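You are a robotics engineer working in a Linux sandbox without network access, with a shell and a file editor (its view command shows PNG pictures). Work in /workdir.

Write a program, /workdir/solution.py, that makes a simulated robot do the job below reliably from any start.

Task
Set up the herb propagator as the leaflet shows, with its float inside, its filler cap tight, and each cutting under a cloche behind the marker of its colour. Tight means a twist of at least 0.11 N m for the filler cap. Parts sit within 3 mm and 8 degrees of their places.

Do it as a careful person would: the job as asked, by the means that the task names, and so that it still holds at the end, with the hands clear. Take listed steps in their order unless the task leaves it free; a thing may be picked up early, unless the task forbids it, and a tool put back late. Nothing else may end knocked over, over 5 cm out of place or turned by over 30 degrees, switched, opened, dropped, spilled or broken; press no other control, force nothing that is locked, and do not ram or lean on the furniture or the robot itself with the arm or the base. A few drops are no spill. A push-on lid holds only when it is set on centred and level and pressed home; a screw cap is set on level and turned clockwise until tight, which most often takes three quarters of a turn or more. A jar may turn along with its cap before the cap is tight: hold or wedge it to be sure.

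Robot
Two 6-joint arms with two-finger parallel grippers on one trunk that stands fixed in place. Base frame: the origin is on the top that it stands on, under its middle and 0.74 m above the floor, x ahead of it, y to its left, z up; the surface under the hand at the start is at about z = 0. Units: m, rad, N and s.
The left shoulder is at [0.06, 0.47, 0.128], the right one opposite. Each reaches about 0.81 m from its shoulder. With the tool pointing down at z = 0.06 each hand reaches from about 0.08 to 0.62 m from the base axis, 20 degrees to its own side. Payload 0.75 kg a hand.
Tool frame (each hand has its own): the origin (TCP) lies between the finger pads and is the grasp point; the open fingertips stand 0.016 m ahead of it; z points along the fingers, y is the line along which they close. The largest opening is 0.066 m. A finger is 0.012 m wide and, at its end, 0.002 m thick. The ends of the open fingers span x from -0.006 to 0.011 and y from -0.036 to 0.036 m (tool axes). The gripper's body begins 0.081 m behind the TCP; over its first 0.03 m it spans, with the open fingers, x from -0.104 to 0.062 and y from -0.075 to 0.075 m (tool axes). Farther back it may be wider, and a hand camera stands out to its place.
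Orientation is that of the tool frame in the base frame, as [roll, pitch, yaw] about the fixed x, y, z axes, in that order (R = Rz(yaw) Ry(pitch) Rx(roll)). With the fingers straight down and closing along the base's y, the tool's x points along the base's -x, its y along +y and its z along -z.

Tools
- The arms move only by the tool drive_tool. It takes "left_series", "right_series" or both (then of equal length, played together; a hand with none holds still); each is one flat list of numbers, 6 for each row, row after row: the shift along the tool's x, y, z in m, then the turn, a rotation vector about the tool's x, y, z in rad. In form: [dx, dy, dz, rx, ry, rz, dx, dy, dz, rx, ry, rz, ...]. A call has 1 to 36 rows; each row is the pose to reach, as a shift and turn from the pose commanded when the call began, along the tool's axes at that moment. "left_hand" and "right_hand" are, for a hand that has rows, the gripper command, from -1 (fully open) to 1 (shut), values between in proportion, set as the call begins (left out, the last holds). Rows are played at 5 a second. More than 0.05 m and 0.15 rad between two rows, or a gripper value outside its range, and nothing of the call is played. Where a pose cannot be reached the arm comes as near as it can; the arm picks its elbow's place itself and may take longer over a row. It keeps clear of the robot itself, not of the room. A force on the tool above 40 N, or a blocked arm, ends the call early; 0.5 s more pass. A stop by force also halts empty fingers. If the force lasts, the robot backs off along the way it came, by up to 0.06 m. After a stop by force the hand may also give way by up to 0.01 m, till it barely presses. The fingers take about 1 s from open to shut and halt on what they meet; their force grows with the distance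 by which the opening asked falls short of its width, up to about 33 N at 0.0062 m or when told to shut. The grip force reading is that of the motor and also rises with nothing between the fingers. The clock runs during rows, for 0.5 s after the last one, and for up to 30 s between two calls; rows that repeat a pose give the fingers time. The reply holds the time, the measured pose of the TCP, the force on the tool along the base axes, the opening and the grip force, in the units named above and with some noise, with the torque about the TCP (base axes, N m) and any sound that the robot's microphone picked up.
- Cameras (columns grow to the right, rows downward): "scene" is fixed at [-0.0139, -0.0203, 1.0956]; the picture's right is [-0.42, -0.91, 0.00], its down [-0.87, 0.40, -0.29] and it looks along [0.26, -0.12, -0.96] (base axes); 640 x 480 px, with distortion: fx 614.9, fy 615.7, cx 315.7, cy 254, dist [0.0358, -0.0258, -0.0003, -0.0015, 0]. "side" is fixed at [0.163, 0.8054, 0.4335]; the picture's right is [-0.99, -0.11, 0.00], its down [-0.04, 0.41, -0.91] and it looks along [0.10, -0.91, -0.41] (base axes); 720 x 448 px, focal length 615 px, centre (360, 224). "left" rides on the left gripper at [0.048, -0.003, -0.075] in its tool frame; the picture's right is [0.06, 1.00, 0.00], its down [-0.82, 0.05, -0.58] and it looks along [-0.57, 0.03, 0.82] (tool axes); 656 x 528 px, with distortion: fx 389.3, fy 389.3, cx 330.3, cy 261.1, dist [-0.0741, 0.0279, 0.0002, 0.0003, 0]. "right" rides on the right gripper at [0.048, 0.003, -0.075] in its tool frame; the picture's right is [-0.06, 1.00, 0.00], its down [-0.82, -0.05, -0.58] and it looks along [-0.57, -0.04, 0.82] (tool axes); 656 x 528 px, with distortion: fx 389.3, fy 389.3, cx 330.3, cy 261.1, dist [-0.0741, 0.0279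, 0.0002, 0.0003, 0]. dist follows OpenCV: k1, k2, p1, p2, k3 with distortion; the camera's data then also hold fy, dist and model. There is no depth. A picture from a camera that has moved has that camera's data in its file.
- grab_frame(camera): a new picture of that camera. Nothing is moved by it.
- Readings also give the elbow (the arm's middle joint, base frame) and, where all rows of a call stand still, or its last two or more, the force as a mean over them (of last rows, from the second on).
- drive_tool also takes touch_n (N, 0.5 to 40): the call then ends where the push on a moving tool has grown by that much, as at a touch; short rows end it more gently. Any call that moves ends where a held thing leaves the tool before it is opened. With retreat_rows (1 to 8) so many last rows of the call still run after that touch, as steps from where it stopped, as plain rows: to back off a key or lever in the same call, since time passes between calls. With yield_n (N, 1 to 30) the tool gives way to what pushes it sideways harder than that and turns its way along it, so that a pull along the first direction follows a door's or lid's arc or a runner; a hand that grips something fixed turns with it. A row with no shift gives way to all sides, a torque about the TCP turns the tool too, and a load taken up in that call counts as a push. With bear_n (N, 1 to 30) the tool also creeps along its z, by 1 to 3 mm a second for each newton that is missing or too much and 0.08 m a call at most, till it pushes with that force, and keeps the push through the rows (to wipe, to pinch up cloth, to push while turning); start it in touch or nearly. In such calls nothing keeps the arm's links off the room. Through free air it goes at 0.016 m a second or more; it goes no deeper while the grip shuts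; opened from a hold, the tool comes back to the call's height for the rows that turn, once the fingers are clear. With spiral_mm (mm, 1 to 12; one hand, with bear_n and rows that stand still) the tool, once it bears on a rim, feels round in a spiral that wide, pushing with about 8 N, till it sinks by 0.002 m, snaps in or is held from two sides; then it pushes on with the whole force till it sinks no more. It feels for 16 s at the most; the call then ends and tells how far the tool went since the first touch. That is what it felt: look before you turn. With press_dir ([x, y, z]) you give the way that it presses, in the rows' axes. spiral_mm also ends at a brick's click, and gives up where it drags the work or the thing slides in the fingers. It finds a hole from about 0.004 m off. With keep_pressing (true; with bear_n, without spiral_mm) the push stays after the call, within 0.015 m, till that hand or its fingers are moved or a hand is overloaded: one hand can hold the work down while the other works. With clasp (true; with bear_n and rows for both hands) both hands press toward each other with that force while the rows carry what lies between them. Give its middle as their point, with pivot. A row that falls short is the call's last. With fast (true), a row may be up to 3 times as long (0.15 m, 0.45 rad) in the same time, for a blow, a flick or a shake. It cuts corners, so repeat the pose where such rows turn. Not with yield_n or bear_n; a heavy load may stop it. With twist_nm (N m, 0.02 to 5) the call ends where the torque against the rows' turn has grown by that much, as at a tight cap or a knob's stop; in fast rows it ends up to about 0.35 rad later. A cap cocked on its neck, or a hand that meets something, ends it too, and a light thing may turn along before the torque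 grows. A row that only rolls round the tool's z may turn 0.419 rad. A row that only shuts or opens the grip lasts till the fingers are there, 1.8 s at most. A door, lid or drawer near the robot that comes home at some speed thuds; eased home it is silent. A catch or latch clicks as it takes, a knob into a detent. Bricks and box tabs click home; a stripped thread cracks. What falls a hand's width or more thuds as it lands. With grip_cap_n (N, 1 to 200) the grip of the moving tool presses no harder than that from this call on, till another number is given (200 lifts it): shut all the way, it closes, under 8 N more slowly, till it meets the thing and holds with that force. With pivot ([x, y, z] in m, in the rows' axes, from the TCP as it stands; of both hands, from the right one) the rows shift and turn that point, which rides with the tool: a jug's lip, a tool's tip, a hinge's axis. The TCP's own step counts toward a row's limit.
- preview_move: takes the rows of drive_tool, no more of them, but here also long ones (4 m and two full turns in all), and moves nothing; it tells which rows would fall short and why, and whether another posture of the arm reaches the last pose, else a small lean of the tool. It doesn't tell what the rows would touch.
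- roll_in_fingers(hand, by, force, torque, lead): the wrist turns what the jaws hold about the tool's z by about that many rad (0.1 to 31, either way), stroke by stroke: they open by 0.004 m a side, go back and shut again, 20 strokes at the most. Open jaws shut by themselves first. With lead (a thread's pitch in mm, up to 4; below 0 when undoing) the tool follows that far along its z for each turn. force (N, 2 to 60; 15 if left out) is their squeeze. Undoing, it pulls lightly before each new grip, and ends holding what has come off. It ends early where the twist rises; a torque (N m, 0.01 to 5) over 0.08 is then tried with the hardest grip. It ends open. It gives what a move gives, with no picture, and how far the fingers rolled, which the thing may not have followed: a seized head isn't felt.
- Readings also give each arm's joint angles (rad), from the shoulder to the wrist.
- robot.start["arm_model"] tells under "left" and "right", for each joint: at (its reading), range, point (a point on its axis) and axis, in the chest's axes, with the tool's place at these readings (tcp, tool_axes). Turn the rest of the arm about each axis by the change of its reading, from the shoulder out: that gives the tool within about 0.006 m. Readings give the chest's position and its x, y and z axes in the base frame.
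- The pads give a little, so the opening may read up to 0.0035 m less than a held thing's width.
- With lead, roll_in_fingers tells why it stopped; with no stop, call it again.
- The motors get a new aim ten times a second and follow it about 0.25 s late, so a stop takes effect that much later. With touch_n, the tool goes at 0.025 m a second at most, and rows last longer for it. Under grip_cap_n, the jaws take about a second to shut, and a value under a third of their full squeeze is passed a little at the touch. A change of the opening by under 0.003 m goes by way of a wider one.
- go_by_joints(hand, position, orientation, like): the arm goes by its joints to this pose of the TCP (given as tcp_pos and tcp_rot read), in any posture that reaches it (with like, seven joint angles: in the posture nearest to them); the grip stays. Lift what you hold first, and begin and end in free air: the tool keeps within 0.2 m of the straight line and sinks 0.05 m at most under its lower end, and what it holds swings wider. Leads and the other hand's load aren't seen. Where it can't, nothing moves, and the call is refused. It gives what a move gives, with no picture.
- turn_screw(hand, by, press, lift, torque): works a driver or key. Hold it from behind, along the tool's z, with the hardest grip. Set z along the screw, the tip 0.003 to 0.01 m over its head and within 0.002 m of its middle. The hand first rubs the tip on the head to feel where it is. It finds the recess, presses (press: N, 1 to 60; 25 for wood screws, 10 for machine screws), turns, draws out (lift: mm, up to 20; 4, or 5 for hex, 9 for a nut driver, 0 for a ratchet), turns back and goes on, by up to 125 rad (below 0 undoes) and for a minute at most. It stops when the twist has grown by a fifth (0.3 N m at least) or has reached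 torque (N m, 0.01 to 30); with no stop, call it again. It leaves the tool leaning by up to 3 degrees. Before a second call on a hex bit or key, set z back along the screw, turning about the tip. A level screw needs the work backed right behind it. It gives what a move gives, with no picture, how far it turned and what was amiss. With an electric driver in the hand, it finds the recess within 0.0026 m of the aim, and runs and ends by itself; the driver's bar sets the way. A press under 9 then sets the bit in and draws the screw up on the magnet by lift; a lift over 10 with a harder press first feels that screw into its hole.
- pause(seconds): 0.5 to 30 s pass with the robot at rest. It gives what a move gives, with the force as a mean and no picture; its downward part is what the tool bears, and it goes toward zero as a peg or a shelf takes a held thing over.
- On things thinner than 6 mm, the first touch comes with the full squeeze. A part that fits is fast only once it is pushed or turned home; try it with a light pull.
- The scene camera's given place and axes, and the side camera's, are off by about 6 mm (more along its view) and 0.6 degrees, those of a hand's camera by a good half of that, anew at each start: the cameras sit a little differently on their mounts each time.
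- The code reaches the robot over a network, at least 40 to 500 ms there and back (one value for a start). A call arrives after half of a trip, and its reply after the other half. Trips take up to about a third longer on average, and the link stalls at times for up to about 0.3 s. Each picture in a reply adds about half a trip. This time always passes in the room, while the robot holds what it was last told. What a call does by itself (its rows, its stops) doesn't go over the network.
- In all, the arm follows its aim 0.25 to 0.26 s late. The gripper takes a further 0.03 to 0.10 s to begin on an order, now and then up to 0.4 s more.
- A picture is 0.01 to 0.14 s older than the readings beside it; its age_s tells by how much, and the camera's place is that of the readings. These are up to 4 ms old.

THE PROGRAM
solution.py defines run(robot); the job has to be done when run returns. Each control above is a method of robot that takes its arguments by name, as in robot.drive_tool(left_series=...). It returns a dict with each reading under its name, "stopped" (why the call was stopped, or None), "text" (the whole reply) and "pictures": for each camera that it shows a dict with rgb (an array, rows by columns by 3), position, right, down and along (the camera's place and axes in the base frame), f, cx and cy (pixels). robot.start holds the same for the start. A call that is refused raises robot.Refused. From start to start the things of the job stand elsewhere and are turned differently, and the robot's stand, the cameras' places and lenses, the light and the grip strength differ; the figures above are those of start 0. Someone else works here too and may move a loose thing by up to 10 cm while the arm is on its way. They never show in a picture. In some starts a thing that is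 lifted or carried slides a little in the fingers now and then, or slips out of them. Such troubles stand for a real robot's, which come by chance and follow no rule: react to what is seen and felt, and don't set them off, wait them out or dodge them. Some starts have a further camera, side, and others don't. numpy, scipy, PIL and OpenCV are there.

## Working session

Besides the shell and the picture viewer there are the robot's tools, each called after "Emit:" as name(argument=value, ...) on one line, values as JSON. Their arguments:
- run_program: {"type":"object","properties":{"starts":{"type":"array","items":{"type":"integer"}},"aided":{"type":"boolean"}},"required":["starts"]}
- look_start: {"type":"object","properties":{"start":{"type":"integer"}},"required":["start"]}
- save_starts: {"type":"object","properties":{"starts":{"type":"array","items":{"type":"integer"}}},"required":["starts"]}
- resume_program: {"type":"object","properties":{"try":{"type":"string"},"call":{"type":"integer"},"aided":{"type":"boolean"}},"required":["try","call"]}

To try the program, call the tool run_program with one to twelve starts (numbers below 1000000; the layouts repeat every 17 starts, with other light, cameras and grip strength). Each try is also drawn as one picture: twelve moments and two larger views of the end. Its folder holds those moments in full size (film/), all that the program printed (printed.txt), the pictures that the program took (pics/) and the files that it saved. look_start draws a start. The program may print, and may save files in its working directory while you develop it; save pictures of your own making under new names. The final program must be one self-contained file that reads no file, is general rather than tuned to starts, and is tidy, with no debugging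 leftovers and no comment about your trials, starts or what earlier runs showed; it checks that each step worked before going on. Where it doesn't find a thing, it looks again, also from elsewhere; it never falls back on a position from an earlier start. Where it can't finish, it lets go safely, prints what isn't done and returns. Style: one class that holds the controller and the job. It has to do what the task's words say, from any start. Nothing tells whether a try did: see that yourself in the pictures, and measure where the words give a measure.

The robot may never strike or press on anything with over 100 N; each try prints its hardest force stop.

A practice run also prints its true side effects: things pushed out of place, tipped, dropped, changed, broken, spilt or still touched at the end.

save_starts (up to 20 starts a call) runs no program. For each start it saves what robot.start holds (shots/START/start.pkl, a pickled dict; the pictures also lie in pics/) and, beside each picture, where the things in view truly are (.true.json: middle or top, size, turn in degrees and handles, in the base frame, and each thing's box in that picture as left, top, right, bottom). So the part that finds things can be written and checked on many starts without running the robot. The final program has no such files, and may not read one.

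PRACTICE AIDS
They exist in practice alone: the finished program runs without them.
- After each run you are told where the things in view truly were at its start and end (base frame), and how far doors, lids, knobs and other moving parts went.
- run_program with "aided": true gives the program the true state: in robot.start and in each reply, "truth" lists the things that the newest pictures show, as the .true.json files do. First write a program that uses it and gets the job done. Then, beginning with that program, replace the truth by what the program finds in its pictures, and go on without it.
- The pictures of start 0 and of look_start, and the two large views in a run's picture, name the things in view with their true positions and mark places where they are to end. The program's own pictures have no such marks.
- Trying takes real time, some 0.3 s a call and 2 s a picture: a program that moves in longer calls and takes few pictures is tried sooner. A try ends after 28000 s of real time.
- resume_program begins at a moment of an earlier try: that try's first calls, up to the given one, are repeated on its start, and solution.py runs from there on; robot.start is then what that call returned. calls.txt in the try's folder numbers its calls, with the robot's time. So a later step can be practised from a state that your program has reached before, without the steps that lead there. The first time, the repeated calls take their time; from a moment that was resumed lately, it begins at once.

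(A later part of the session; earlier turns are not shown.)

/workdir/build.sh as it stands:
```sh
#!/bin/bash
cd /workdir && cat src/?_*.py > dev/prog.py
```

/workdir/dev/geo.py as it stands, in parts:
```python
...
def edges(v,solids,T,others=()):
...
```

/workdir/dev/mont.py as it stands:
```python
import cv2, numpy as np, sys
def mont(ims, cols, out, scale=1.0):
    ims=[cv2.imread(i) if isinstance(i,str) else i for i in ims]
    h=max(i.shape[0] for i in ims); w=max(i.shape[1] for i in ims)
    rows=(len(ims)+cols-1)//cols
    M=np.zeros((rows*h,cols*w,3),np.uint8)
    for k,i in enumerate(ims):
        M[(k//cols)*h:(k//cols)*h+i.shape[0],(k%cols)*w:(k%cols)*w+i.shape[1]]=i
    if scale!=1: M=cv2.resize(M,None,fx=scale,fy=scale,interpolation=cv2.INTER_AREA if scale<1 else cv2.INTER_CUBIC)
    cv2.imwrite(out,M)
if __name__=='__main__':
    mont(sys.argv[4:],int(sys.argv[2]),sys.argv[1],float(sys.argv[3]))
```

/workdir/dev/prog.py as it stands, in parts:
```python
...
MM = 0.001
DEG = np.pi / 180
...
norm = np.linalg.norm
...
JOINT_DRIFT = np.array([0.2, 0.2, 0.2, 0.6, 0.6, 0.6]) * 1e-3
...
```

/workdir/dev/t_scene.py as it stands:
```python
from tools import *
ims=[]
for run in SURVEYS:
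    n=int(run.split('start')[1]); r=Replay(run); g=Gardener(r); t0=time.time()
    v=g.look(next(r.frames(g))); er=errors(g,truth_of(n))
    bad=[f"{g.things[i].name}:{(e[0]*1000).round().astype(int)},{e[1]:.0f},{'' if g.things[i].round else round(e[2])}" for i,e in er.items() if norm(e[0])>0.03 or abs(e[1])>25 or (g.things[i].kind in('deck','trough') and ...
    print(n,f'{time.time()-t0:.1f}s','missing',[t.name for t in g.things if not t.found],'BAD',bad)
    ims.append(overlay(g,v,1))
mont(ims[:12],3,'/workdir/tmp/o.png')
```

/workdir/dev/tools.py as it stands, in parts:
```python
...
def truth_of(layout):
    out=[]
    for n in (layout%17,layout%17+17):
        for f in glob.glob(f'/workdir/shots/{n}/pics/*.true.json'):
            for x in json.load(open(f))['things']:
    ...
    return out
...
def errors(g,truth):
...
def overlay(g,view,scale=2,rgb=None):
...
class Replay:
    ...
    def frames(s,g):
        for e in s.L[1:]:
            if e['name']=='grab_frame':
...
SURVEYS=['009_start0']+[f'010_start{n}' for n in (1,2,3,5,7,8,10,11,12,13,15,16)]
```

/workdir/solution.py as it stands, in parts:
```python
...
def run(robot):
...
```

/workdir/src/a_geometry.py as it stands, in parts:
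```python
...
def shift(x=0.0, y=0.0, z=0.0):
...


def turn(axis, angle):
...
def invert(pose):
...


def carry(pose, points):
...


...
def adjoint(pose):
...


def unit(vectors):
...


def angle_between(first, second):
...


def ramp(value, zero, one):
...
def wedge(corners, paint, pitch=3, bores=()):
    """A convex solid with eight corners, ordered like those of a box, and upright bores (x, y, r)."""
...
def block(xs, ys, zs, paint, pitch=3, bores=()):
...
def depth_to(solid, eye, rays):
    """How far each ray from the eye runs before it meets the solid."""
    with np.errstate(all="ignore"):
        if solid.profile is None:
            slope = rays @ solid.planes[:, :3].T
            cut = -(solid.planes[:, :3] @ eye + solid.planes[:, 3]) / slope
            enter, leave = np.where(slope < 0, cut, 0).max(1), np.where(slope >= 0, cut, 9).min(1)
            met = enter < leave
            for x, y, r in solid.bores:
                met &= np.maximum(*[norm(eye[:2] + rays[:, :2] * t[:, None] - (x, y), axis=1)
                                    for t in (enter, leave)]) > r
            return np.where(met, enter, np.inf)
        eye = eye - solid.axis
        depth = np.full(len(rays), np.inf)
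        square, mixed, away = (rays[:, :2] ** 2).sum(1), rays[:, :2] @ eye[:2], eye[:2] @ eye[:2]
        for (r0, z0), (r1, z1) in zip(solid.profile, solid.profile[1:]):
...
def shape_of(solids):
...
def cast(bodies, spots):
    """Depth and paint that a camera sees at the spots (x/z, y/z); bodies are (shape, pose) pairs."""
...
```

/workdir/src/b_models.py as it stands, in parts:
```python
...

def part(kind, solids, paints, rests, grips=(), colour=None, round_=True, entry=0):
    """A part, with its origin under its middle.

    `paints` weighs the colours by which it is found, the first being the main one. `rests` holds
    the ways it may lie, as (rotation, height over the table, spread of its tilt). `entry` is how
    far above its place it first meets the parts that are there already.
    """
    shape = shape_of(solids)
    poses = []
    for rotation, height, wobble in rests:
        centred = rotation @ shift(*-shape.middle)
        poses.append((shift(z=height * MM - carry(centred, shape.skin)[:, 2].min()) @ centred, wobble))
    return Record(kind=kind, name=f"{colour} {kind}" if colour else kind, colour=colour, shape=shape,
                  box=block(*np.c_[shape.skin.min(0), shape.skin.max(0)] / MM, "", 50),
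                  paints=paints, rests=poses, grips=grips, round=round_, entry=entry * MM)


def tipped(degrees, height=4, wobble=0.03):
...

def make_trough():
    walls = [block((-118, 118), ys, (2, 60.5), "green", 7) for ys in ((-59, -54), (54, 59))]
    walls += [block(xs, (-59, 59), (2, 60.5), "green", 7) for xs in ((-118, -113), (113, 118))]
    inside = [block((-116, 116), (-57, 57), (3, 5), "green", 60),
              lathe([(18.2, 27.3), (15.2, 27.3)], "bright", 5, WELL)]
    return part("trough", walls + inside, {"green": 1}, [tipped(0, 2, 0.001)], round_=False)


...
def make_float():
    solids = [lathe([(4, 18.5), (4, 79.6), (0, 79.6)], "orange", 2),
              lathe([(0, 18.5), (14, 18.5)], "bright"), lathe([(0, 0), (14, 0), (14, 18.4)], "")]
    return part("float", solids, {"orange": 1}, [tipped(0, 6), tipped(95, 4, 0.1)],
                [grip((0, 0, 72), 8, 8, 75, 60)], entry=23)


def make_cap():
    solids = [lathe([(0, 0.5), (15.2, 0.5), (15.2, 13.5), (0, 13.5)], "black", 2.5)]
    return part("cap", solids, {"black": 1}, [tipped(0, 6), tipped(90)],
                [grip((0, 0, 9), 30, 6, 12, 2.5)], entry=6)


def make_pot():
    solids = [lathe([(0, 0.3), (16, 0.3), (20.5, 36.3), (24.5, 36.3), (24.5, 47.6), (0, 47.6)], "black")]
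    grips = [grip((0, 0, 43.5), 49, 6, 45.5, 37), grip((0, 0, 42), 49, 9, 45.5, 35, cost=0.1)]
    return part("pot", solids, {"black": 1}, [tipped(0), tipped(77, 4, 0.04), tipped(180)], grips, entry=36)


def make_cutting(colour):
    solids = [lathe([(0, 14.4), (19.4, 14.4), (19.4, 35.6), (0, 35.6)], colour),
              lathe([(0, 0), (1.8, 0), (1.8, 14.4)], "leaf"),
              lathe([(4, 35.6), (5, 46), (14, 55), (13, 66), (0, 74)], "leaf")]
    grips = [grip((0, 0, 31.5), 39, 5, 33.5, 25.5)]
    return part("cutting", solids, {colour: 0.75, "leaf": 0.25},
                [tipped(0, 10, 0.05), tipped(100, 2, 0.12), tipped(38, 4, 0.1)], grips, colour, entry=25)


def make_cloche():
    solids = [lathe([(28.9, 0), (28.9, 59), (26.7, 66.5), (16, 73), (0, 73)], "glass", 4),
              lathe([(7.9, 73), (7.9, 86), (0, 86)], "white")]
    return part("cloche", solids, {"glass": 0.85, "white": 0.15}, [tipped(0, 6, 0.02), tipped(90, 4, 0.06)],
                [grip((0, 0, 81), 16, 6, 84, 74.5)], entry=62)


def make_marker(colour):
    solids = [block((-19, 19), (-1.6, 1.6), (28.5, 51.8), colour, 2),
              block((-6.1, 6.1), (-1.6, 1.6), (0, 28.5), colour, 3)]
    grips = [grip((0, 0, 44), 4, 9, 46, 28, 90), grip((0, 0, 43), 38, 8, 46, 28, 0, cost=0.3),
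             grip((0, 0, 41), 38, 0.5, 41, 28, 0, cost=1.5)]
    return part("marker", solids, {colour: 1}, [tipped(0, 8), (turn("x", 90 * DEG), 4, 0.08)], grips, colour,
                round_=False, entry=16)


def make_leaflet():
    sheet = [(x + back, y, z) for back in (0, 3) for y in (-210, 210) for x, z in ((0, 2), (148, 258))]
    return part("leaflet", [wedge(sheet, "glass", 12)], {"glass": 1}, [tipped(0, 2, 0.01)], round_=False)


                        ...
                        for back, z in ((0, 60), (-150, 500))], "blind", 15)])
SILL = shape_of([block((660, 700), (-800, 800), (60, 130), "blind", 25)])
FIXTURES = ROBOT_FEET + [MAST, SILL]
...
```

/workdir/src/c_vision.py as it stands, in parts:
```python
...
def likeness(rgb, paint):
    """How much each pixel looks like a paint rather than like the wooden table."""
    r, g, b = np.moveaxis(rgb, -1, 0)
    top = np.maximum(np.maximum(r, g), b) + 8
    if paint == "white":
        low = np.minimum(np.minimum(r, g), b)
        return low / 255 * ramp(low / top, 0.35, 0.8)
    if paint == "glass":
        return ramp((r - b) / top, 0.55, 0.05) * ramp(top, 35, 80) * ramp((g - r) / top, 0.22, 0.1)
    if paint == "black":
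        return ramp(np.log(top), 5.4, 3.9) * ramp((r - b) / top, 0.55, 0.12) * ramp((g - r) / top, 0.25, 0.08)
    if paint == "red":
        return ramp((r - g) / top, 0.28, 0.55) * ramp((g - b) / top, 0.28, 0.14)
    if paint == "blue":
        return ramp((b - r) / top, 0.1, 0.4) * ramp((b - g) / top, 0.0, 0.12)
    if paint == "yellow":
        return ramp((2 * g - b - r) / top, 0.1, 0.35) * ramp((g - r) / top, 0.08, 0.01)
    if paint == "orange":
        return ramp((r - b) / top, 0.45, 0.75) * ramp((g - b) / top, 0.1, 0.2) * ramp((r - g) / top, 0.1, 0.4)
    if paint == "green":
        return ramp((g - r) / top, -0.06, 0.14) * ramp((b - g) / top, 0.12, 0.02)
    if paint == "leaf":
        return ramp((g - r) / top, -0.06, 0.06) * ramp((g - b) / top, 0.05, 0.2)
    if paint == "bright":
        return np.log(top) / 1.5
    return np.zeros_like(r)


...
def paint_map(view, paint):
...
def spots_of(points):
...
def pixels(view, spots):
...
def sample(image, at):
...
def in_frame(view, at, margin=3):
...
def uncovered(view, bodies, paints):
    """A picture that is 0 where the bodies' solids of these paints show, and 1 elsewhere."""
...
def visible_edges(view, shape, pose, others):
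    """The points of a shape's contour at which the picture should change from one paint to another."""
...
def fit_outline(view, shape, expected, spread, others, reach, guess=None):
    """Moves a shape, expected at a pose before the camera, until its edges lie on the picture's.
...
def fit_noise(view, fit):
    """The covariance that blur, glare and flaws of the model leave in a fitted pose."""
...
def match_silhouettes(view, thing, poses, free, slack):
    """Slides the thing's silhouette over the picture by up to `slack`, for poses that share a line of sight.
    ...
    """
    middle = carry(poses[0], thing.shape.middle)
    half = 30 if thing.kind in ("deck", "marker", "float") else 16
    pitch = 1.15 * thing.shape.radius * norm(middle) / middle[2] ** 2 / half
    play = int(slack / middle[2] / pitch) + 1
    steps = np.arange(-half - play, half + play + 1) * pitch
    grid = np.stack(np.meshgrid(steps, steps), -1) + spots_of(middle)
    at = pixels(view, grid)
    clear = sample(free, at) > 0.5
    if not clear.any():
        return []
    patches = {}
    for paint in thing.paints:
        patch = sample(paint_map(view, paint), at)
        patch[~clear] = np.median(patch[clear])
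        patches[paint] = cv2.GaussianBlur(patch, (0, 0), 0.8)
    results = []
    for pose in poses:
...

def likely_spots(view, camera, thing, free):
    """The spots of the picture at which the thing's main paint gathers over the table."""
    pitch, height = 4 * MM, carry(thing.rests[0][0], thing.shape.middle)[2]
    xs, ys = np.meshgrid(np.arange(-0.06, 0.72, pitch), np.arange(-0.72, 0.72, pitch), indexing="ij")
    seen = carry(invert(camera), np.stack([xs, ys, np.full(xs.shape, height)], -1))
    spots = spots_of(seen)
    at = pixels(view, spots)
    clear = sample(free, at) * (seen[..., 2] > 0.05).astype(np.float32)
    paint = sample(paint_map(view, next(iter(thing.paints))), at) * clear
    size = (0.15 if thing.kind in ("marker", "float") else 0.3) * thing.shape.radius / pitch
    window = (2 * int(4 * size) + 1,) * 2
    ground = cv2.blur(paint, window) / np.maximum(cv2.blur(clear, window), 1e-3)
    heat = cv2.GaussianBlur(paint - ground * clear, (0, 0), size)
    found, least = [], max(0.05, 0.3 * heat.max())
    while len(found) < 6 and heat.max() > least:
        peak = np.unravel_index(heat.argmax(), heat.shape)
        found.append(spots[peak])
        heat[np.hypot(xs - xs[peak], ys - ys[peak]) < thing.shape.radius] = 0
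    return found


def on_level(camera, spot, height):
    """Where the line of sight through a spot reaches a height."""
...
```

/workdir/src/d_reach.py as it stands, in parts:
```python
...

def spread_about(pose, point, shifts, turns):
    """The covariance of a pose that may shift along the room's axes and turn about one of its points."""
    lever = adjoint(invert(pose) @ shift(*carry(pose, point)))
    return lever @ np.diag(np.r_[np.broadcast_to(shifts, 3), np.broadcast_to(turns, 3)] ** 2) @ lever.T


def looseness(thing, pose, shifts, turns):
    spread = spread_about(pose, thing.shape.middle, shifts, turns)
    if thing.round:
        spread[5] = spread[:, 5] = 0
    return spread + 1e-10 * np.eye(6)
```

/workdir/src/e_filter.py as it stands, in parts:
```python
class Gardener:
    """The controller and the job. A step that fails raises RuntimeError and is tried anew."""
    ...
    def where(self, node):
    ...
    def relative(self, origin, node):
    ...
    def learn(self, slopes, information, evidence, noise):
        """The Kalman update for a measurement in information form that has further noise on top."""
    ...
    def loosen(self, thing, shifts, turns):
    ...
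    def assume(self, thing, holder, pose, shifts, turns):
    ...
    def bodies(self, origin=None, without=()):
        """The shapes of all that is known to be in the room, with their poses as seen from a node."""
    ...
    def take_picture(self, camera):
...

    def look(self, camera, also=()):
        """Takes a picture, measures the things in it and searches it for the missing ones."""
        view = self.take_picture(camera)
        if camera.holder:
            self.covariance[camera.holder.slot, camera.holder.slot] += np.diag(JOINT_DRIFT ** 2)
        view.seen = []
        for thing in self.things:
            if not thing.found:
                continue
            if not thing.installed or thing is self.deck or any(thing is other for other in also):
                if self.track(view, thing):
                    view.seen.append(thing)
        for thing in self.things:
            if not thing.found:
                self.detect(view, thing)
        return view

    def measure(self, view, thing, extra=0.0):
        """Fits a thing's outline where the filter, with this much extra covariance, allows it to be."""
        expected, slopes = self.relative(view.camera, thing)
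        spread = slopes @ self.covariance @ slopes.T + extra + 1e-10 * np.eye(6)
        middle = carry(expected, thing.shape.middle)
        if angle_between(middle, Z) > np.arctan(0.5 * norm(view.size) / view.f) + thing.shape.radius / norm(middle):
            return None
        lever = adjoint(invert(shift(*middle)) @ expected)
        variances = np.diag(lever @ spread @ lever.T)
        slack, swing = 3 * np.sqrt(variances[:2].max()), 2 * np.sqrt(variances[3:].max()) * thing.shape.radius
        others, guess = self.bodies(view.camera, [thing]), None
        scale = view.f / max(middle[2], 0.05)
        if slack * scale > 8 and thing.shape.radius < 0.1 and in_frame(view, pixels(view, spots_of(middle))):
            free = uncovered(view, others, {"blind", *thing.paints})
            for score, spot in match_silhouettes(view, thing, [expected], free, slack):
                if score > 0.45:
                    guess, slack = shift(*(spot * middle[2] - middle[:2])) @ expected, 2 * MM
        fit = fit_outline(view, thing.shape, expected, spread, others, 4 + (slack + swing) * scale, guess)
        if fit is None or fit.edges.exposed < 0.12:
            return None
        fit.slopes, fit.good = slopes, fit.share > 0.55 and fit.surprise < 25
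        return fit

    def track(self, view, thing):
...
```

View /workdir/tmp/o.png

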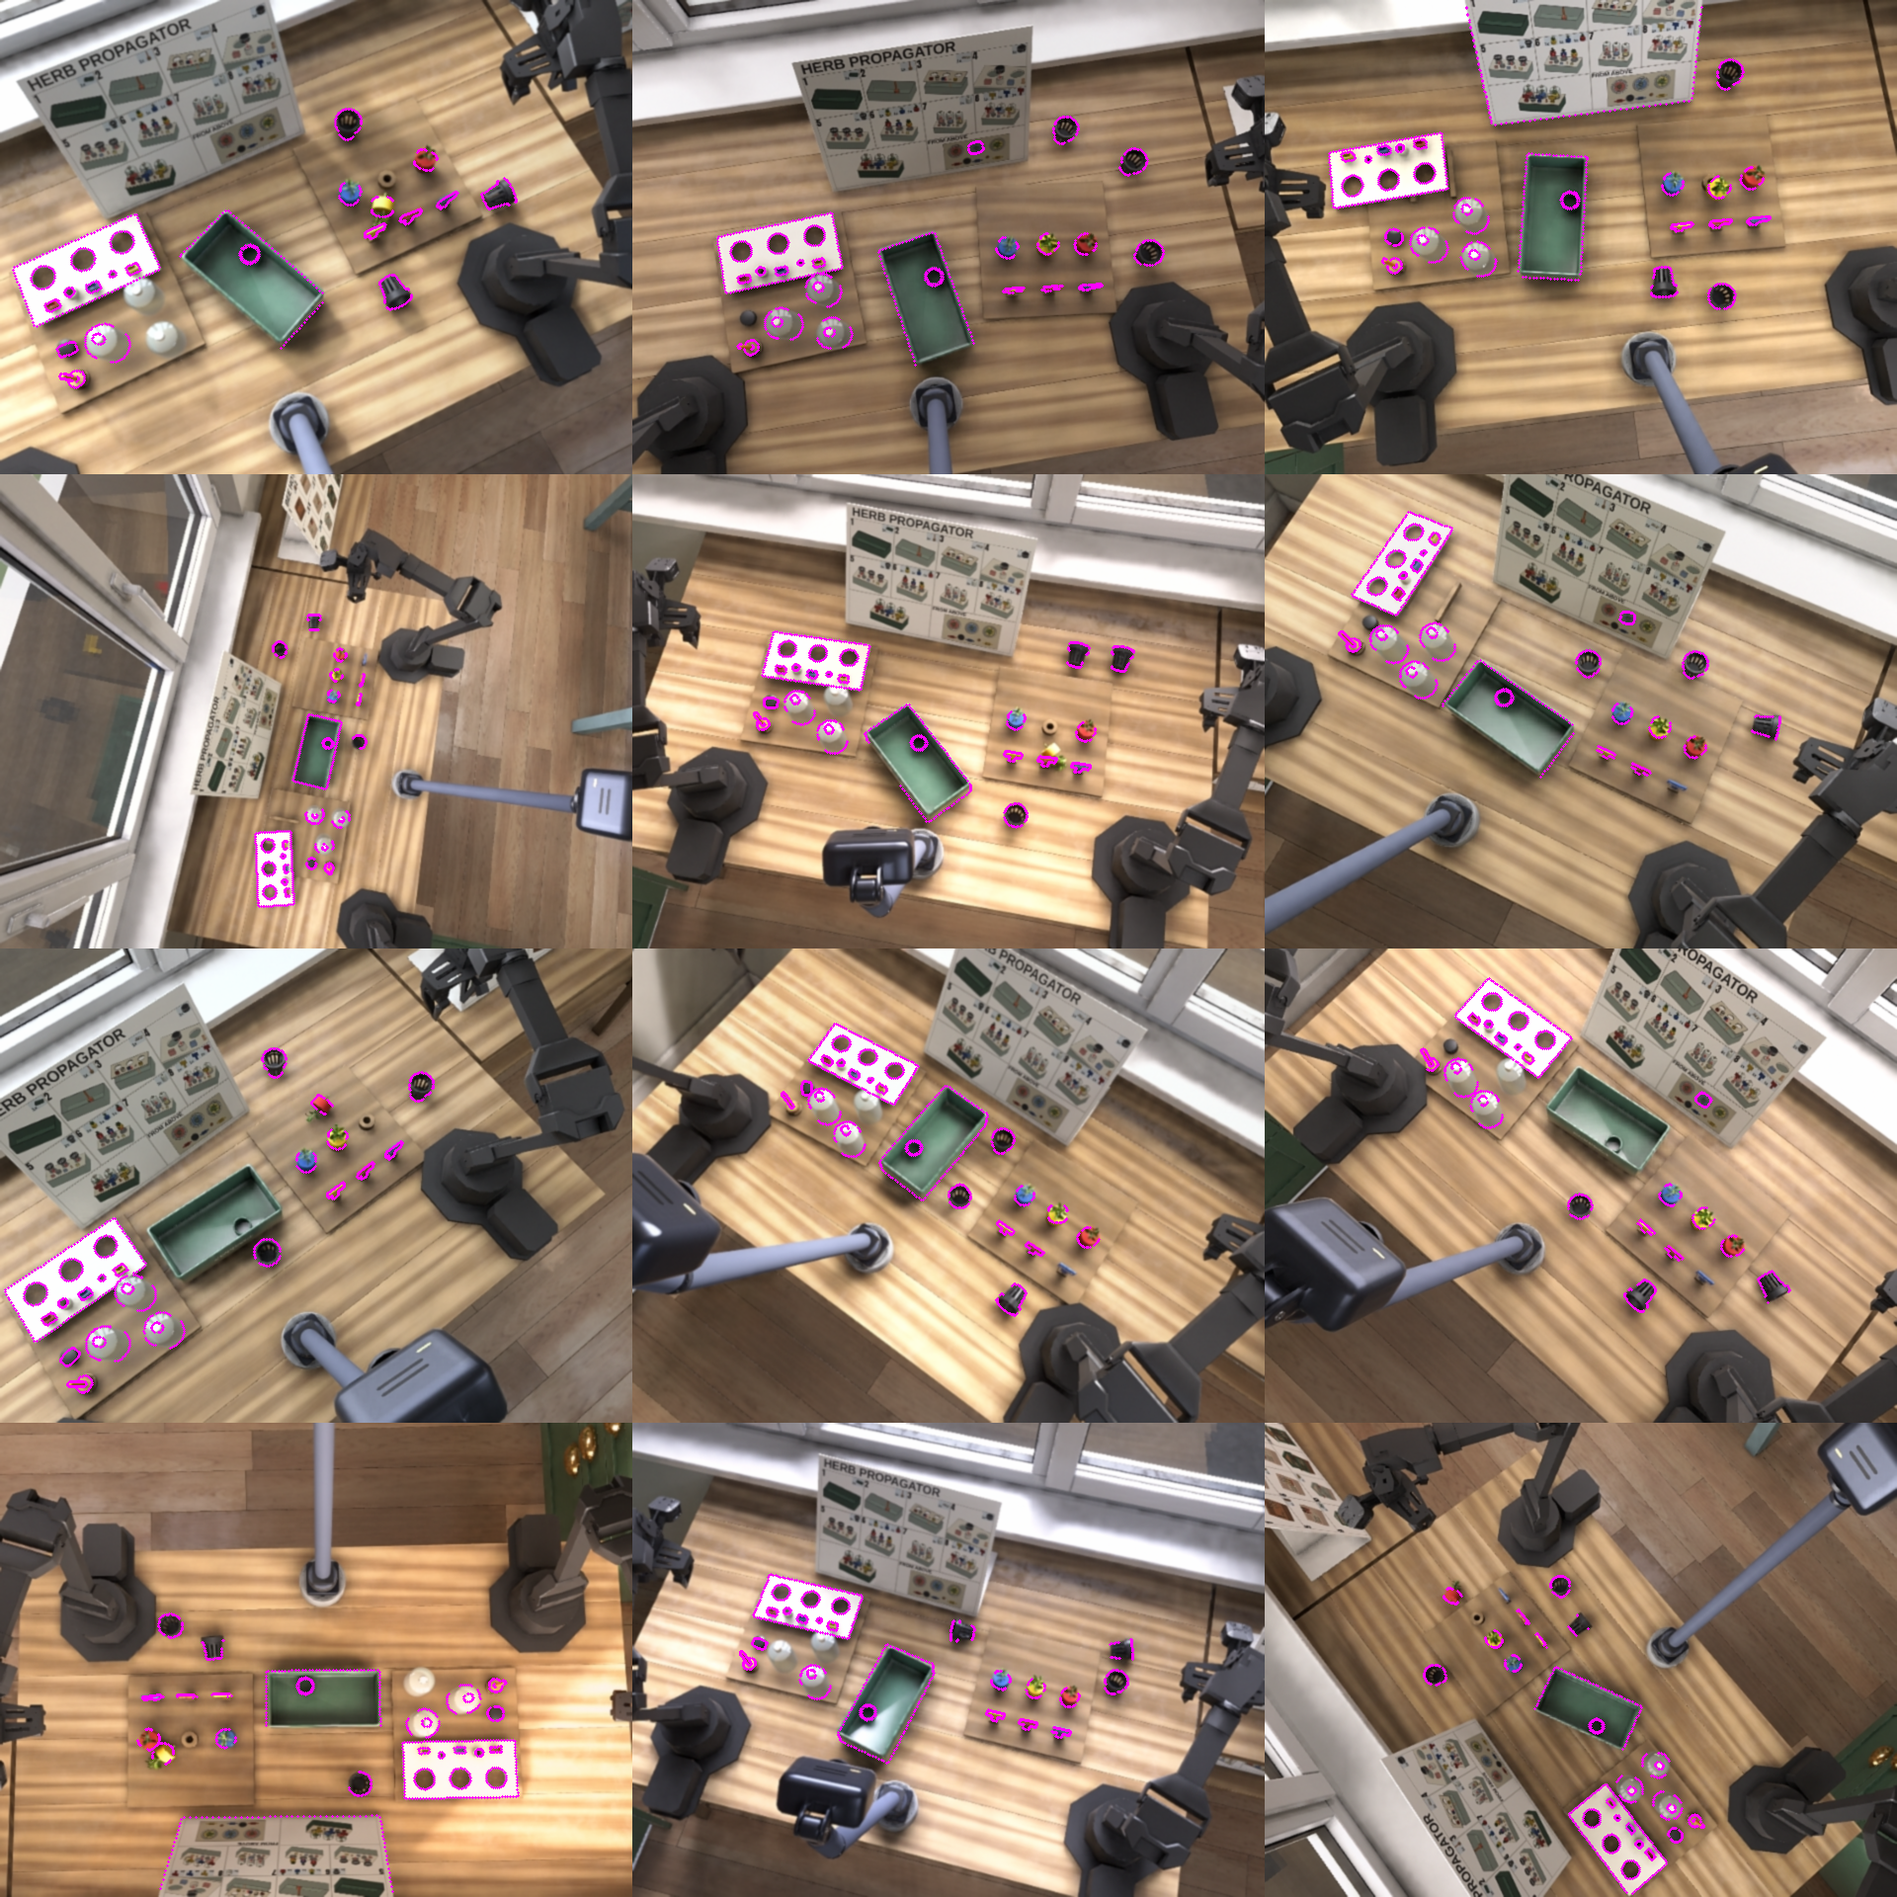

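```bash
cd /workdir && python3 - <<'E'
p='/workdir/src/c_vision.py'; s=open(p).read()
a=s.index("    clear = sample(free, at) > 0.5\n"); b=s.index("def likely_spots")
s=s[:a]+'''    clear = np.float32(sample(free, at) > 0.5)

    def slide(image, stencil=np.ones((2 * half + 1,) * 2, np.float32)):
        return cv2.matchTemplate(image * clear, stencil, cv2.TM_CCORR)

    area = slide(clear) + 1e-3
    patches = {paint: cv2.GaussianBlur(sample(paint_map(view, paint), at), (0, 0), 0.8) for paint in thing.paints}
    means = {paint: slide(patch) / area for paint, patch in patches.items()}
    spreads = {paint: slide(patch ** 2 + 1e-3) - area * means[paint] ** 2 for paint, patch in patches.items()}
    results = []
    for pose in poses:
        drawn = cast([(thing.shape, pose)], grid[play:-play, play:-play].reshape(-1, 2))[1]
        score = np.zeros_like(area)
        for paint, weight in thing.paints.items():
            stencil = cv2.GaussianBlur(np.float32(drawn == paint).reshape(2 * half + 1, -1), (0, 0), 0.8)
            shown = np.maximum(slide(clear, stencil), 0)
            contrast = np.maximum(spreads[paint] * (slide(clear, stencil ** 2) - shown ** 2 / area), 1)
            score += (weight * (slide(patches[paint], stencil) - shown * means[paint]) / np.sqrt(contrast)
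                      * ramp(shown / (stencil.sum() + 1e-3), 0.1, 0.8) ** 0.5)
        row, column = np.unravel_index(score.argmax(), score.shape)
        results.append((score[row, column], grid[row + half, column + half]))
    return results


'''+s[b:]
s=s.rstrip()+'''


def looseness(thing, pose, shifts, turns):
    """The covariance of a thing's pose that may shift along the room's axes and turn about its middle."""
    lever = adjoint(invert(pose) @ shift(*carry(pose, thing.shape.middle)))
    if thing.round:
        lever[5] = 0
    spreads = np.r_[np.broadcast_to(shifts, 3), np.broadcast_to(turns, 3)]
    return lever @ np.diag(spreads ** 2) @ lever.T + 1e-10 * np.eye(6)


def recognise(view, camera, thing, others, spots=None):
    """Searches the picture for a thing in any of the ways that it may lie; gives the best find or None."""
    hiding = {"blind", "paper", *thing.paints} | ({"green", "white"} if thing.kind in ("pot", "cap", "cloche") else set())
    free = uncovered(view, others, hiding)
    guesses = []
    for spot, rest in itertools.product(spots or likely_spots(view, camera, thing, free), thing.rests):
        height = carry(rest.pose, thing.shape.middle)[2]
        poses = [turn("z", yaw * DEG) @ rest.pose for yaw in rest.yaws]
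        place = invert(camera) @ shift(*on_level(camera, spot, height)[:2])
        matches = match_silhouettes(view, thing, [place @ pose for pose in poses], free, 0.6 * thing.shape.radius)
        guesses += [Record(score=score - rest.rarity, pose=shift(*on_level(camera, best, height)[:2]) @ pose, rest=rest)
                    for (score, best), pose in sorted(zip(matches, poses), key=lambda match: -match[0][0])[:3]]
    finds = []
    for guess in sorted(guesses, key=lambda guess: -guess.score)[:5]:
        if guess.score > 0.45:
            doubt = looseness(thing, guess.pose, np.array([0.1, 0.1, 0]) * thing.shape.radius + 6 * MM,
                              np.hypot([guess.rest.wobble] * 2 + [0.15], 0.02))
            expected = invert(camera) @ guess.pose
            reach = 4 + 0.12 * thing.shape.radius * view.f / carry(expected, thing.shape.middle)[2]
            fit = fit_outline(view, thing.shape, expected, doubt, others, reach)
            if fit and fit.share > 0.45 and fit.edges.exposed > 0.35:
                guess.score += 0.5 * fit.share - 0.005 * fit.surprise
                guess.fitted = fit.pose
                finds.append(guess)
    return max(finds, key=lambda find: find.score, default=None)


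'''
open(p,'w').write(s)

p='/workdir/src/d_reach.py'; s=open(p).read()
s=s[:s.index("def spread_about")]
open(p,'w').write(s)

p='/workdir/src/b_models.py'; s=open(p).read()
a=s.index("def part("); b=s.index("def make_trough")
s=s[:a]+'''def resting(tilt, height=4, wobble=0.03, rarity=0.0, axis="y", yaws=range(0, 360, 15)):
    """A way that a part may lie: tipped by so many degrees, its lowest point at a height over the table."""
    return Record(pose=turn(axis, tilt * DEG), height=height * MM, wobble=wobble, rarity=rarity, yaws=yaws)


def part(kind, solids, paints, rests, grips=(), colour=None, round_=True, entry=0):
    """A part, with its origin under its middle.

    `paints` weighs the colours by which it is found, the first being the main one. `entry` is how
    far above its place it first meets the parts that are there already.
    """
    shape = shape_of(solids)
    for rest in rests:
        centred = rest.pose @ shift(*-shape.middle)
        rest.pose = shift(z=rest.height - carry(centred, shape.skin)[:, 2].min()) @ centred
        if round_ and abs(centred[2, 2]) > 0.999:
            rest.yaws = [0]
    box = block(*np.c_[shape.skin.min(0), shape.skin.max(0)] / MM, "", 50)
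    return Record(kind=kind, name=f"{colour} {kind}" if colour else kind, colour=colour, shape=shape, box=box,
                  paints=paints, rests=rests, grips=grips, round=round_, entry=entry * MM)


'''+s[b:]
s=s.replace("tipped(0, 6), tipped(95, 4, 0.1)]","tipped(0, 6), tipped(95, 4, 0.1, 0.15)]").replace("[tipped(0, 6), tipped(90)]","[tipped(0, 6), tipped(90, rarity=0.15)]")
s=s.replace("tipped(180)]","tipped(180, rarity=0.1)]").replace("tipped(38, 4, 0.1)","tipped(38, 4, 0.1, 0.15)").replace("tipped(90, 4, 0.06)","tipped(90, 4, 0.06, 0.1)")
s=s.replace('(turn("x", 90 * DEG), 4, 0.08)','resting(90, 4, 0.08, 0.1, "x")').replace("tipped(0, 2, 0.01)]","resting(0, 2, 0.01, yaws=range(-20, 21, 5))]")
s=s.replace("tipped(","resting(")
s=s.replace('[wedge(sheet, "glass", 12)], {"glass": 1}','[wedge(sheet, "paper", 12)], {"paper": 1}')
s=s.replace('SILL = shape_of([block((660, 700), (-800, 800), (60, 130), "blind", 25)])','SILL = shape_of([block((660, 700), (-800, 800), (60, 130), "paper", 25),\n                 block((720, 730), (-800, 800), (0, 500), "paper", 100)])')
open(p,'w').write(s)
p='/workdir/src/c_vision.py'; s=open(p).read()
s=s.replace('if paint == "glass":','if paint in ("glass", "paper"):')
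open(p,'w').write(s)

p='/workdir/src/e_filter.py'; s=open(p).read()
a=s.index("    def look(self")
s=s[:a]+'''    def look(self, camera, also=()):
        """Takes a picture, measures the things in it and searches it for the missing ones."""
        view = self.take_picture(camera)
        if camera.holder:
            self.covariance[camera.holder.slot, camera.holder.slot] += np.diag(JOINT_DRIFT ** 2)
        view.seen = []
        for thing in self.things:
            wanted = not thing.installed or thing is self.deck or any(thing is other for other in also)
            if thing.found and wanted and (thing.confirmed or len(thing.rests) == 1):
                self.track(view, thing)
        for thing in self.things:
            if thing.found and not thing.confirmed and len(thing.rests) > 1 and camera.holder:
                self.confirm(view, thing)
        for thing in self.things:
            if not thing.found:
                self.adopt(view, thing, recognise(view, self.where(camera), thing, self.bodies(camera)))
        return view

    def measure(self, view, thing, extra=0.0, guess=None):
        """Fits a thing's outline where the filter, with this much extra covariance, allows it to be."""
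        expected, slopes = self.relative(view.camera, thing)
        spread = slopes @ self.covariance @ slopes.T + extra + 1e-10 * np.eye(6)
        middle = carry(expected, thing.shape.middle)
        if angle_between(middle, Z) > np.arctan(0.5 * norm(view.size) / view.f) + thing.shape.radius / norm(middle):
            return None
        lever = adjoint(invert(shift(*middle)) @ expected)
        variances = np.diag(lever @ spread @ lever.T)
        slack, swing = 3 * np.sqrt(variances[:2].max()), 2 * np.sqrt(variances[3:].max()) * thing.shape.radius
        others, scale = self.bodies(view.camera, [thing]), view.f / max(middle[2], 0.05)
        if guess is not None:
            slack = swing = 0
        elif slack * scale > 8 and thing.shape.radius < 0.1 and in_frame(view, pixels(view, spots_of(middle))):
            free = uncovered(view, others, {"blind", *thing.paints})
            (score, spot), = match_silhouettes(view, thing, [expected], free, slack)
            if score > 0.45:
                guess, slack = shift(*(spot * middle[2] - middle[:2])) @ expected, 2 * MM
        fit = fit_outline(view, thing.shape, expected, spread, others, 4 + (slack + swing) * scale, guess)
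        if fit is None or fit.edges.exposed < 0.12:
            return None
        fit.slopes, fit.good = slopes, fit.share > 0.45 and fit.surprise < 25
        fit.plain = fit.edges.exposed > 0.55 and scale > 700
        return fit

    def track(self, view, thing, guess=None):
        """Updates a known thing from the picture; doubts it if it should show plainly and doesn't."""
        if not thing.installed and len(thing.rests) > 1:
            self.loosen(thing, 0.3 * MM, 0.003)
        first = fit = self.measure(view, thing, guess=guess)
        if fit and not fit.good and fit.edges.exposed > 0.3:
            nudge = 5 * MM, min(0.15, 0.006 / thing.shape.radius)
            fit = self.measure(view, thing, looseness(thing, self.where(thing), *nudge))
            if fit and fit.good:
                self.loosen(thing, *nudge)
        if fit and fit.good:
            self.learn(fit.slopes, fit.information, fit.evidence, fit_noise(view, fit))
            view.seen.append(thing)
            thing.confirmed |= fit.plain and len(thing.rests) == 1
        elif first and first.plain and thing.holder is None:
            thing.confirmed, thing.found = False, len(thing.rests) > 1

    def confirm(self, view, thing):
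        """Searches afresh where a doubtful thing is thought to be; two finds that agree confirm it."""
        eye, others = self.where(view.camera), self.bodies(view.camera, [thing])
        expected = invert(eye) @ self.where(thing)
        middle = carry(expected, thing.shape.middle)
        if not 0.05 < middle[2] < 0.5 or visible_edges(view, thing.shape, expected, others).exposed < 0.55:
            return
        find = recognise(view, eye, thing, others, [spots_of(middle)])
        if find:
            sight = carry(find.fitted, thing.shape.middle)
            alike = abs(find.fitted[:3, 0] @ expected[:3, 0]) > 0.95 or thing.round
            if alike and norm(np.cross(middle, unit(sight))) < 0.02 and find.fitted[:3, 2] @ expected[:3, 2] > 0.95:
                self.track(view, thing)
                thing.confirmed = any(thing is other for other in view.seen)
        if not thing.confirmed:
            self.adopt(view, thing, find)

    def adopt(self, view, thing, find):
        thing.found, thing.confirmed = find is not None, False
        if find:
            self.assume(thing, None, find.pose, [0.03, 0.03, 0.004], [find.rest.wobble] * 2 + [0.2])
            self.track(view, thing, find.fitted)

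'''
open(p,'w').write(s)
E
./build.sh; cd dev; python3 t_scene.py
cat > t_survey.py <<'E'
from tools import *
import multiprocessing as mp
def one(run):
    n=int(run.split('start')[1]); r=Replay(run); g=Gardener(r); t0=time.time(); ims=[]
    for cam in r.frames(g):
        v=g.look(cam); ims.append(overlay(g,v,1.5))
    er=errors(g,truth_of(n)); med=np.median([e[0] for e in er.values()],0)
    bad=[f"{g.things[i].name}:{((e[0]-med)*1000).round().astype(int)},{e[1]:.0f},{'' if g.things[i].round else round(e[2])}" for i,e in er.items() if norm(e[0]-med)>0.005 or abs(e[1])>5 or (not g.things[i].round and abs(e[2])>4 and (abs(e[2])<176 or g.things[i].kind!='marker'))]
    pickle.dump(ims,open(f'/workdir/tmp/ims{n}.pkl','wb'))
    return ' '.join(map(str,(n,f'{time.time()-t0:.0f}s',(med*1000).round(),'missing',[t.name for t in g.things if not t.found],'unconf',[t.name for t in g.things[1:] if t.found and not t.confirmed],'BAD',bad)))
if __name__=='__main__':
    runs=[r for r in SURVEYS if not sys.argv[1:] or r.split('start')[1] in sys.argv[1:]]
    with mp.Pool(2) as p:
        for x in p.imap(one,runs): print(x)
E
export OMP_NUM_THREADS=1 OPENBLAS_NUM_THREADS=1; python3 t_survey.py
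```

```text
Traceback (most recent call last):
  File "/workdir/dev/t_scene.py", line 5, in <module>
    v=g.look(next(r.frames(g))); er=errors(g,truth_of(n))
  File "/workdir/dev/prog.py", line 854, in look
    self.adopt(view, thing, recognise(view, self.where(camera), thing, self.bodies(camera)))
                            ~~~~~~~~~^^^^^^^^^^^^^^^^^^^^^^^^^^^^^^^^^^^^^^^^^^^^^^^^^^^^^^
  File "/workdir/dev/prog.py", line 654, in recognise
    for spot, rest in itertools.product(spots or likely_spots(view, camera, thing, free), thing.rests):
                                                 ~~~~~~~~~~~~^^^^^^^^^^^^^^^^^^^^^^^^^^^
  File "/workdir/dev/prog.py", line 615, in likely_spots
    pitch, height = 4 * MM, carry(thing.rests[0][0], thing.shape.middle)[2]
                                  ~~~~~~~~~~~~~~^^^
TypeError: 'types.SimpleNamespace' object is not subscriptable
multiprocessing.pool.RemoteTraceback: 
"""
Traceback (most recent call last):
  File "/workdir/dev/t_survey.py", line 6, in one
    v=g.look(cam); ims.append(overlay(g,v,1.5))
  File "/workdir/dev/prog.py", line 854, in look
    self.adopt(view, thing, recognise(view, self.where(camera), thing, self.bodies(camera)))
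                            ~~~~~~~~~^^^^^^^^^^^^^^^^^^^^^^^^^^^^^^^^^^^^^^^^^^^^^^^^^^^^^^
  File "/workdir/dev/prog.py", line 654, in recognise
    for spot, rest in itertools.product(spots or likely_spots(view, camera, thing, free), thing.rests):
                                                 ~~~~~~~~~~~~^^^^^^^^^^^^^^^^^^^^^^^^^^^
  File "/workdir/dev/prog.py", line 615, in likely_spots
    pitch, height = 4 * MM, carry(thing.rests[0][0], thing.shape.middle)[2]
                                  ~~~~~~~~~~~~~~^^^
TypeError: 'types.SimpleNamespace' object is not subscriptable
"""

The above exception was the direct cause of the following exception:

Traceback (most recent call last):
  File "/workdir/dev/t_survey.py", line 14, in <module>
    for x in p.imap(one,runs): print(x)
             ~~~~~~^^^^^^^^^^
TypeError: 'types.SimpleNamespace' object is not subscriptable
```

```bash
cd /workdir && sed -i 's/thing.rests\[0\]\[0\]/thing.rests[0].pose/' src/c_vision.py && ./build.sh && cd dev && export OMP_NUM_THREADS=1 OPENBLAS_NUM_THREADS=1 && python3 t_scene.py 2>&1 | tail -14 && python3 t_survey.py 2>&1 | tail -14
```

```text
0 7.5s missing ['leaflet'] BAD ['yellow cutting:[ 30 -22  -5],8,']
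1 6.8s missing ['leaflet'] BAD []
2 4.5s missing [] BAD []
3 4.1s missing ['blue marker'] BAD ['trough:[5 4 0],0,-180']
5 6.7s missing ['leaflet', 'yellow cutting'] BAD []
7 5.4s missing ['blue marker'] BAD []
8 5.4s missing [] BAD []
10 5.5s missing [] BAD []
11 5.5s missing [] BAD ['trough:[ -6 -11   0],0,-5']
12 5.4s missing [] BAD []
13 6.5s missing ['leaflet'] BAD ['blue cutting:[ 10  -3 -26],100,']
15 4.6s missing [] BAD []
16 5.0s missing [] BAD []
0 9s [  8. -10.  -0.] missing ['leaflet'] unconf ['trough', 'deck', 'float', 'red cutting', 'blue cutting', 'yellow cutting', 'red marker', 'blue marker', 'yellow marker', 'pot', 'pot', 'pot', 'cloche', 'cloche', 'cloche', 'cap'] BAD ['yellow cutting:[ 22 -12  -5],8,', 'pot:[2 1 4],-1,', 'pot:[ 3  0 -5],0,']
1 9s [-6. -8. -0.] missing ['leaflet'] unconf ['trough', 'deck', 'float', 'red cutting', 'blue cutting', 'yellow cutting', 'red marker', 'blue marker', 'yellow marker', 'pot', 'pot', 'pot', 'cloche', 'cloche', 'cloche', 'cap'] BAD ['deck:[-4  2  3],0,0', 'float:[-5  0 -2],0,', 'blue cutting:[ 5 -3  0],0,', 'yellow cutting:[ 4 -5  0],0,', 'pot:[-1  4  3],0,', 'cloche:[-5  0 -2],0,', 'cap:[-6  0 -3],0,']
2 5s [-3. -5. -0.] missing [] unconf ['trough', 'deck', 'float', 'red cutting', 'blue cutting', 'yellow cutting', 'red marker', 'blue marker', 'yellow marker', 'pot', 'pot', 'pot', 'cloche', 'cloche', 'cloche', 'cap'] BAD ['deck:[1 2 7],0,0', 'yellow cutting:[ 4 -8  0],-5,', 'pot:[-4  0  4],0,']
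3 7s [ 3. -1. -0.] missing ['blue marker'] unconf ['trough', 'deck', 'float', 'red cutting', 'blue cutting', 'yellow cutting', 'red marker', 'yellow marker', 'pot', 'pot', 'pot', 'cloche', 'cloche', 'cloche', 'cap'] BAD ['trough:[1 5 0],0,-180', 'deck:[ 0 -2  7],-0,0', 'blue cutting:[-1 -5  0],0,', 'red marker:[-2  5  0],0,-5', 'pot:[-1  4  4],1,', 'cloche:[ 1 -4 -2],0,']
5 12s [ 15. -11.  -0.] missing ['leaflet', 'yellow cutting'] unconf ['trough', 'deck', 'float', 'red cutting', 'blue cutting', 'red marker', 'blue marker', 'yellow marker', 'pot', 'pot', 'pot', 'cloche', 'cloche', 'cloche', 'cap'] BAD ['float:[ 4  3 -2],0,', 'pot:[-1 -4  4],-0,', 'pot:[-1 -5  4],-1,', 'pot:[-4  1  3],0,', 'cloche:[ 5  1 -2],0,', 'cloche:[ 6  0 -2],0,', 'cap:[ 4  2 -3],0,']
7 8s [  0. -14.  -0.] missing ['blue marker'] unconf ['trough', 'deck', 'float', 'red cutting', 'blue cutting', 'yellow cutting', 'red marker', 'yellow marker', 'pot', 'pot', 'pot', 'cloche', 'cloche', 'cloche', 'cap'] BAD ['deck:[-2 -1  7],-0,0', 'yellow cutting:[8 0 0],0,', 'pot:[-4 -1  3],0,']
8 6s [ 2. -1. -0.] missing [] unconf ['trough', 'deck', 'float', 'red cutting', 'blue cutting', 'yellow cutting', 'red marker', 'blue marker', 'yellow marker', 'pot', 'pot', 'pot', 'cloche', 'cloche', 'cloche', 'cap'] BAD ['red cutting:[ 0  0 -5],-2,', 'blue marker:[-3  5  0],0,-180', 'pot:[-3  6  3],0,', 'pot:[-7  3  3],0,']
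10 7s [-6. -4. -0.] missing [] unconf ['trough', 'deck', 'float', 'red cutting', 'blue cutting', 'yellow cutting', 'red marker', 'blue marker', 'yellow marker', 'pot', 'pot', 'pot', 'cloche', 'cloche', 'cloche', 'cap'] BAD ['yellow cutting:[9 0 0],0,']
11 6s [-10.  -9.  -0.] missing [] unconf ['trough', 'deck', 'float', 'red cutting', 'blue cutting', 'yellow cutting', 'red marker', 'blue marker', 'yellow marker', 'pot', 'pot', 'pot', 'cloche', 'cloche', 'cloche', 'cap'] BAD ['trough:[ 4 -2  0],0,-5', 'yellow cutting:[ 6 -2  0],0,']
12 6s [-7. -0. -0.] missing [] unconf ['trough', 'deck', 'float', 'red cutting', 'blue cutting', 'yellow cutting', 'red marker', 'blue marker', 'yellow marker', 'pot', 'pot', 'pot', 'cloche', 'cloche', 'cloche', 'cap'] BAD ['yellow cutting:[ 2 -1 -5],0,', 'cap:[-4  0 -3],0,']
13 7s [-4. -0. -0.] missing ['leaflet'] unconf ['trough', 'deck', 'float', 'red cutting', 'blue cutting', 'yellow cutting', 'red marker', 'blue marker', 'yellow marker', 'pot', 'pot', 'pot', 'cloche', 'cloche', 'cloche', 'cap'] BAD ['red cutting:[-5  1  0],0,', 'blue cutting:[ 13  -2 -26],100,', 'pot:[-5  1  3],0,', 'pot:[-7  1  4],1,', 'pot:[-3 -1  4],0,', 'cloche:[ 5 -1 -2],4,']
15 5s [ -1. -14.  -0.] missing [] unconf ['trough', 'deck', 'float', 'red cutting', 'blue cutting', 'yellow cutting', 'red marker', 'blue marker', 'yellow marker', 'pot', 'pot', 'pot', 'cloche', 'cloche', 'cloche', 'cap'] BAD ['float:[ 4  0 -2],0,', 'yellow cutting:[-1 -6  0],1,', 'blue marker:[ 0 -8  0],0,-170']
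16 6s [ 2.  3. -0.] missing [] unconf ['trough', 'deck', 'float', 'red cutting', 'blue cutting', 'yellow cutting', 'red marker', 'blue marker', 'yellow marker', 'pot', 'pot', 'pot', 'cloche', 'cloche', 'cloche', 'cap'] BAD []
```

```bash
cd /workdir/dev && python3 - <<'E'
from tools import *
r=Replay('009_start0'); g=Gardener(r)
for k,cam in enumerate(r.frames(g)):
    v=g.look(cam); print(cam.name,[t.name for t in v.seen], g.where(cam)[:3,3], v.pose[:3,3])
    if k==1:
        t=g.trough; pose=g.relative(cam,t)[0]; o=g.bodies(cam,[t])
        for i in range(len(o)): print(i, round(visible_edges(v,t.shape,pose,o[i:i+1]).exposed,2),end='; ')
        break
E
```

```text
scene ['trough', 'deck', 'float', 'red cutting', 'blue cutting', 'yellow cutting', 'red marker', 'blue marker', 'yellow marker', 'pot', 'pot', 'pot', 'cloche', 'cloche', 'cloche', 'cap'] [-0.013 -0.02   1.095] [-0.014 -0.02   1.096]
left [] [0.326 0.112 0.346] [0.326 0.112 0.345]
0 1.0; 1 1.0; 2 1.0; 3 1.0; 4 1.0; 5 1.0; 6 1.0; 7 1.0; 8 1.0; 9 1.0; 10 1.0; 11 1.0; 12 1.0; 13 1.0; 14 1.0; 15 1.0; 16 1.0; 17 1.0; 18 1.0; 19 1.0; 20 1.0; 21 0.0; 22 0.95; 23 1.0; 24 1.0; 25 1.0; 26 1.0; 
```

```bash
cd /workdir && sed -i 's/            met = enter < leave/            met = (enter > 0) \& (enter < leave)/' src/a_geometry.py && ./build.sh && cd dev && export OMP_NUM_THREADS=1 OPENBLAS_NUM_THREADS=1 && python3 - <<'E'
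from tools import *
for run in ['009_start0','010_start1','010_start5','010_start13','010_start7']:
    r=Replay(run); g=Gardener(r); cam=next(r.frames(g)); v=g.take_picture(cam); t=g.things[0]; eye=g.where(cam); o=g.bodies(cam)
    free=uncovered(v,o,{'blind','paper'})
    sp=likely_spots(v,eye,t,free); print(run,[on_level(eye,s,.13)[:2] for s in sp])
    f=recognise(v,eye,t,o,[spots_of(carry(invert(eye),np.array([.58,0,.13])))]); print(f and (f.score,(eye@f.fitted)[:3,3]))
E
python3 t_survey.py 2>&1 | tail -14
```

```text
009_start0 [array([ 0.544, -0.084]), array([0.384, 0.184])]
None
010_start1 [array([ 0.532, -0.096]), array([0.288, 0.22 ])]
(np.float64(1.1088068054273128), array([ 0.457, -0.064,  0.005]))
010_start5 [array([0.36 , 0.276]), array([0.56 , 0.068]), array([-0.06 , -0.184]), array([-0.06 ,  0.092])]
(np.float64(0.949401813903539), array([0.533, 0.064, 0.003]))
010_start13 [array([0.528, 0.176]), array([0.312, 0.316]), array([ 0.54 , -0.084]), array([-0.06 , -0.212])]
None
010_start7 [array([ 0.552, -0.092]), array([0.388, 0.284])]
(np.float64(1.016868180632719), array([ 0.496, -0.051,  0.002]))
0 12s [ 3. -3. -1.] missing [] unconf [] BAD ['deck:[1 0 6],1,0']
1 11s [-4. -1.  0.] missing ['leaflet'] unconf [] BAD ['trough:[ 3  4 -6],2,0', 'deck:[1 1 6],0,0']
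2 8s [ 1. -2. -0.] missing [] unconf ['deck'] BAD ['deck:[1 2 6],0,0']
3 11s [-1.  1.  1.] missing ['deck'] unconf ['pot'] BAD ['yellow cutting:[ 5 -3 -3],1,', 'pot:[ 4 13  1],77,']
5 14s [-2. -4. -0.] missing ['leaflet'] unconf ['yellow cutting', 'pot', 'cloche', 'cap'] BAD ['deck:[2 0 6],1,0', 'float:[ 4  3 -3],1,', 'yellow cutting:[-6  1 -5],1,', 'cap:[ 4  3 -3],0,']
7 10s [-3. -1.  0.] missing [] unconf [] BAD ['deck:[-2  3  6],-0,0']
8 10s [-7.  0. -0.] missing [] unconf ['float', 'yellow cutting'] BAD ['trough:[ 2  3 -4],0,0', 'deck:[-1  0  5],0,0']
10 10s [ 1. -1. -1.] missing [] unconf ['float', 'pot'] BAD ['deck:[-2  1  6],0,0']
11 10s [-1. -2. -0.] missing [] unconf ['float'] BAD ['deck:[ 3 -5  5],1,-1', 'cloche:[ 3  3 -4],1,', 'cloche:[ 3  3 -3],1,', 'cap:[ 3  3 -5],0,']
12 11s [ 0.  2. -1.] missing [] unconf ['pot', 'cloche'] BAD ['trough:[ 1  3 -4],0,1']
13 11s [3. 0. 0.] missing [] unconf ['cloche'] BAD ['deck:[0 0 6],1,0', 'pot:[-5 -1 -3],3,']
15 8s [ 2. -2. -0.] missing [] unconf ['pot'] BAD ['deck:[-1  2  6],0,1']
16 8s [-4. -1. -1.] missing [] unconf ['pot'] BAD ['deck:[1 2 6],1,0']
```

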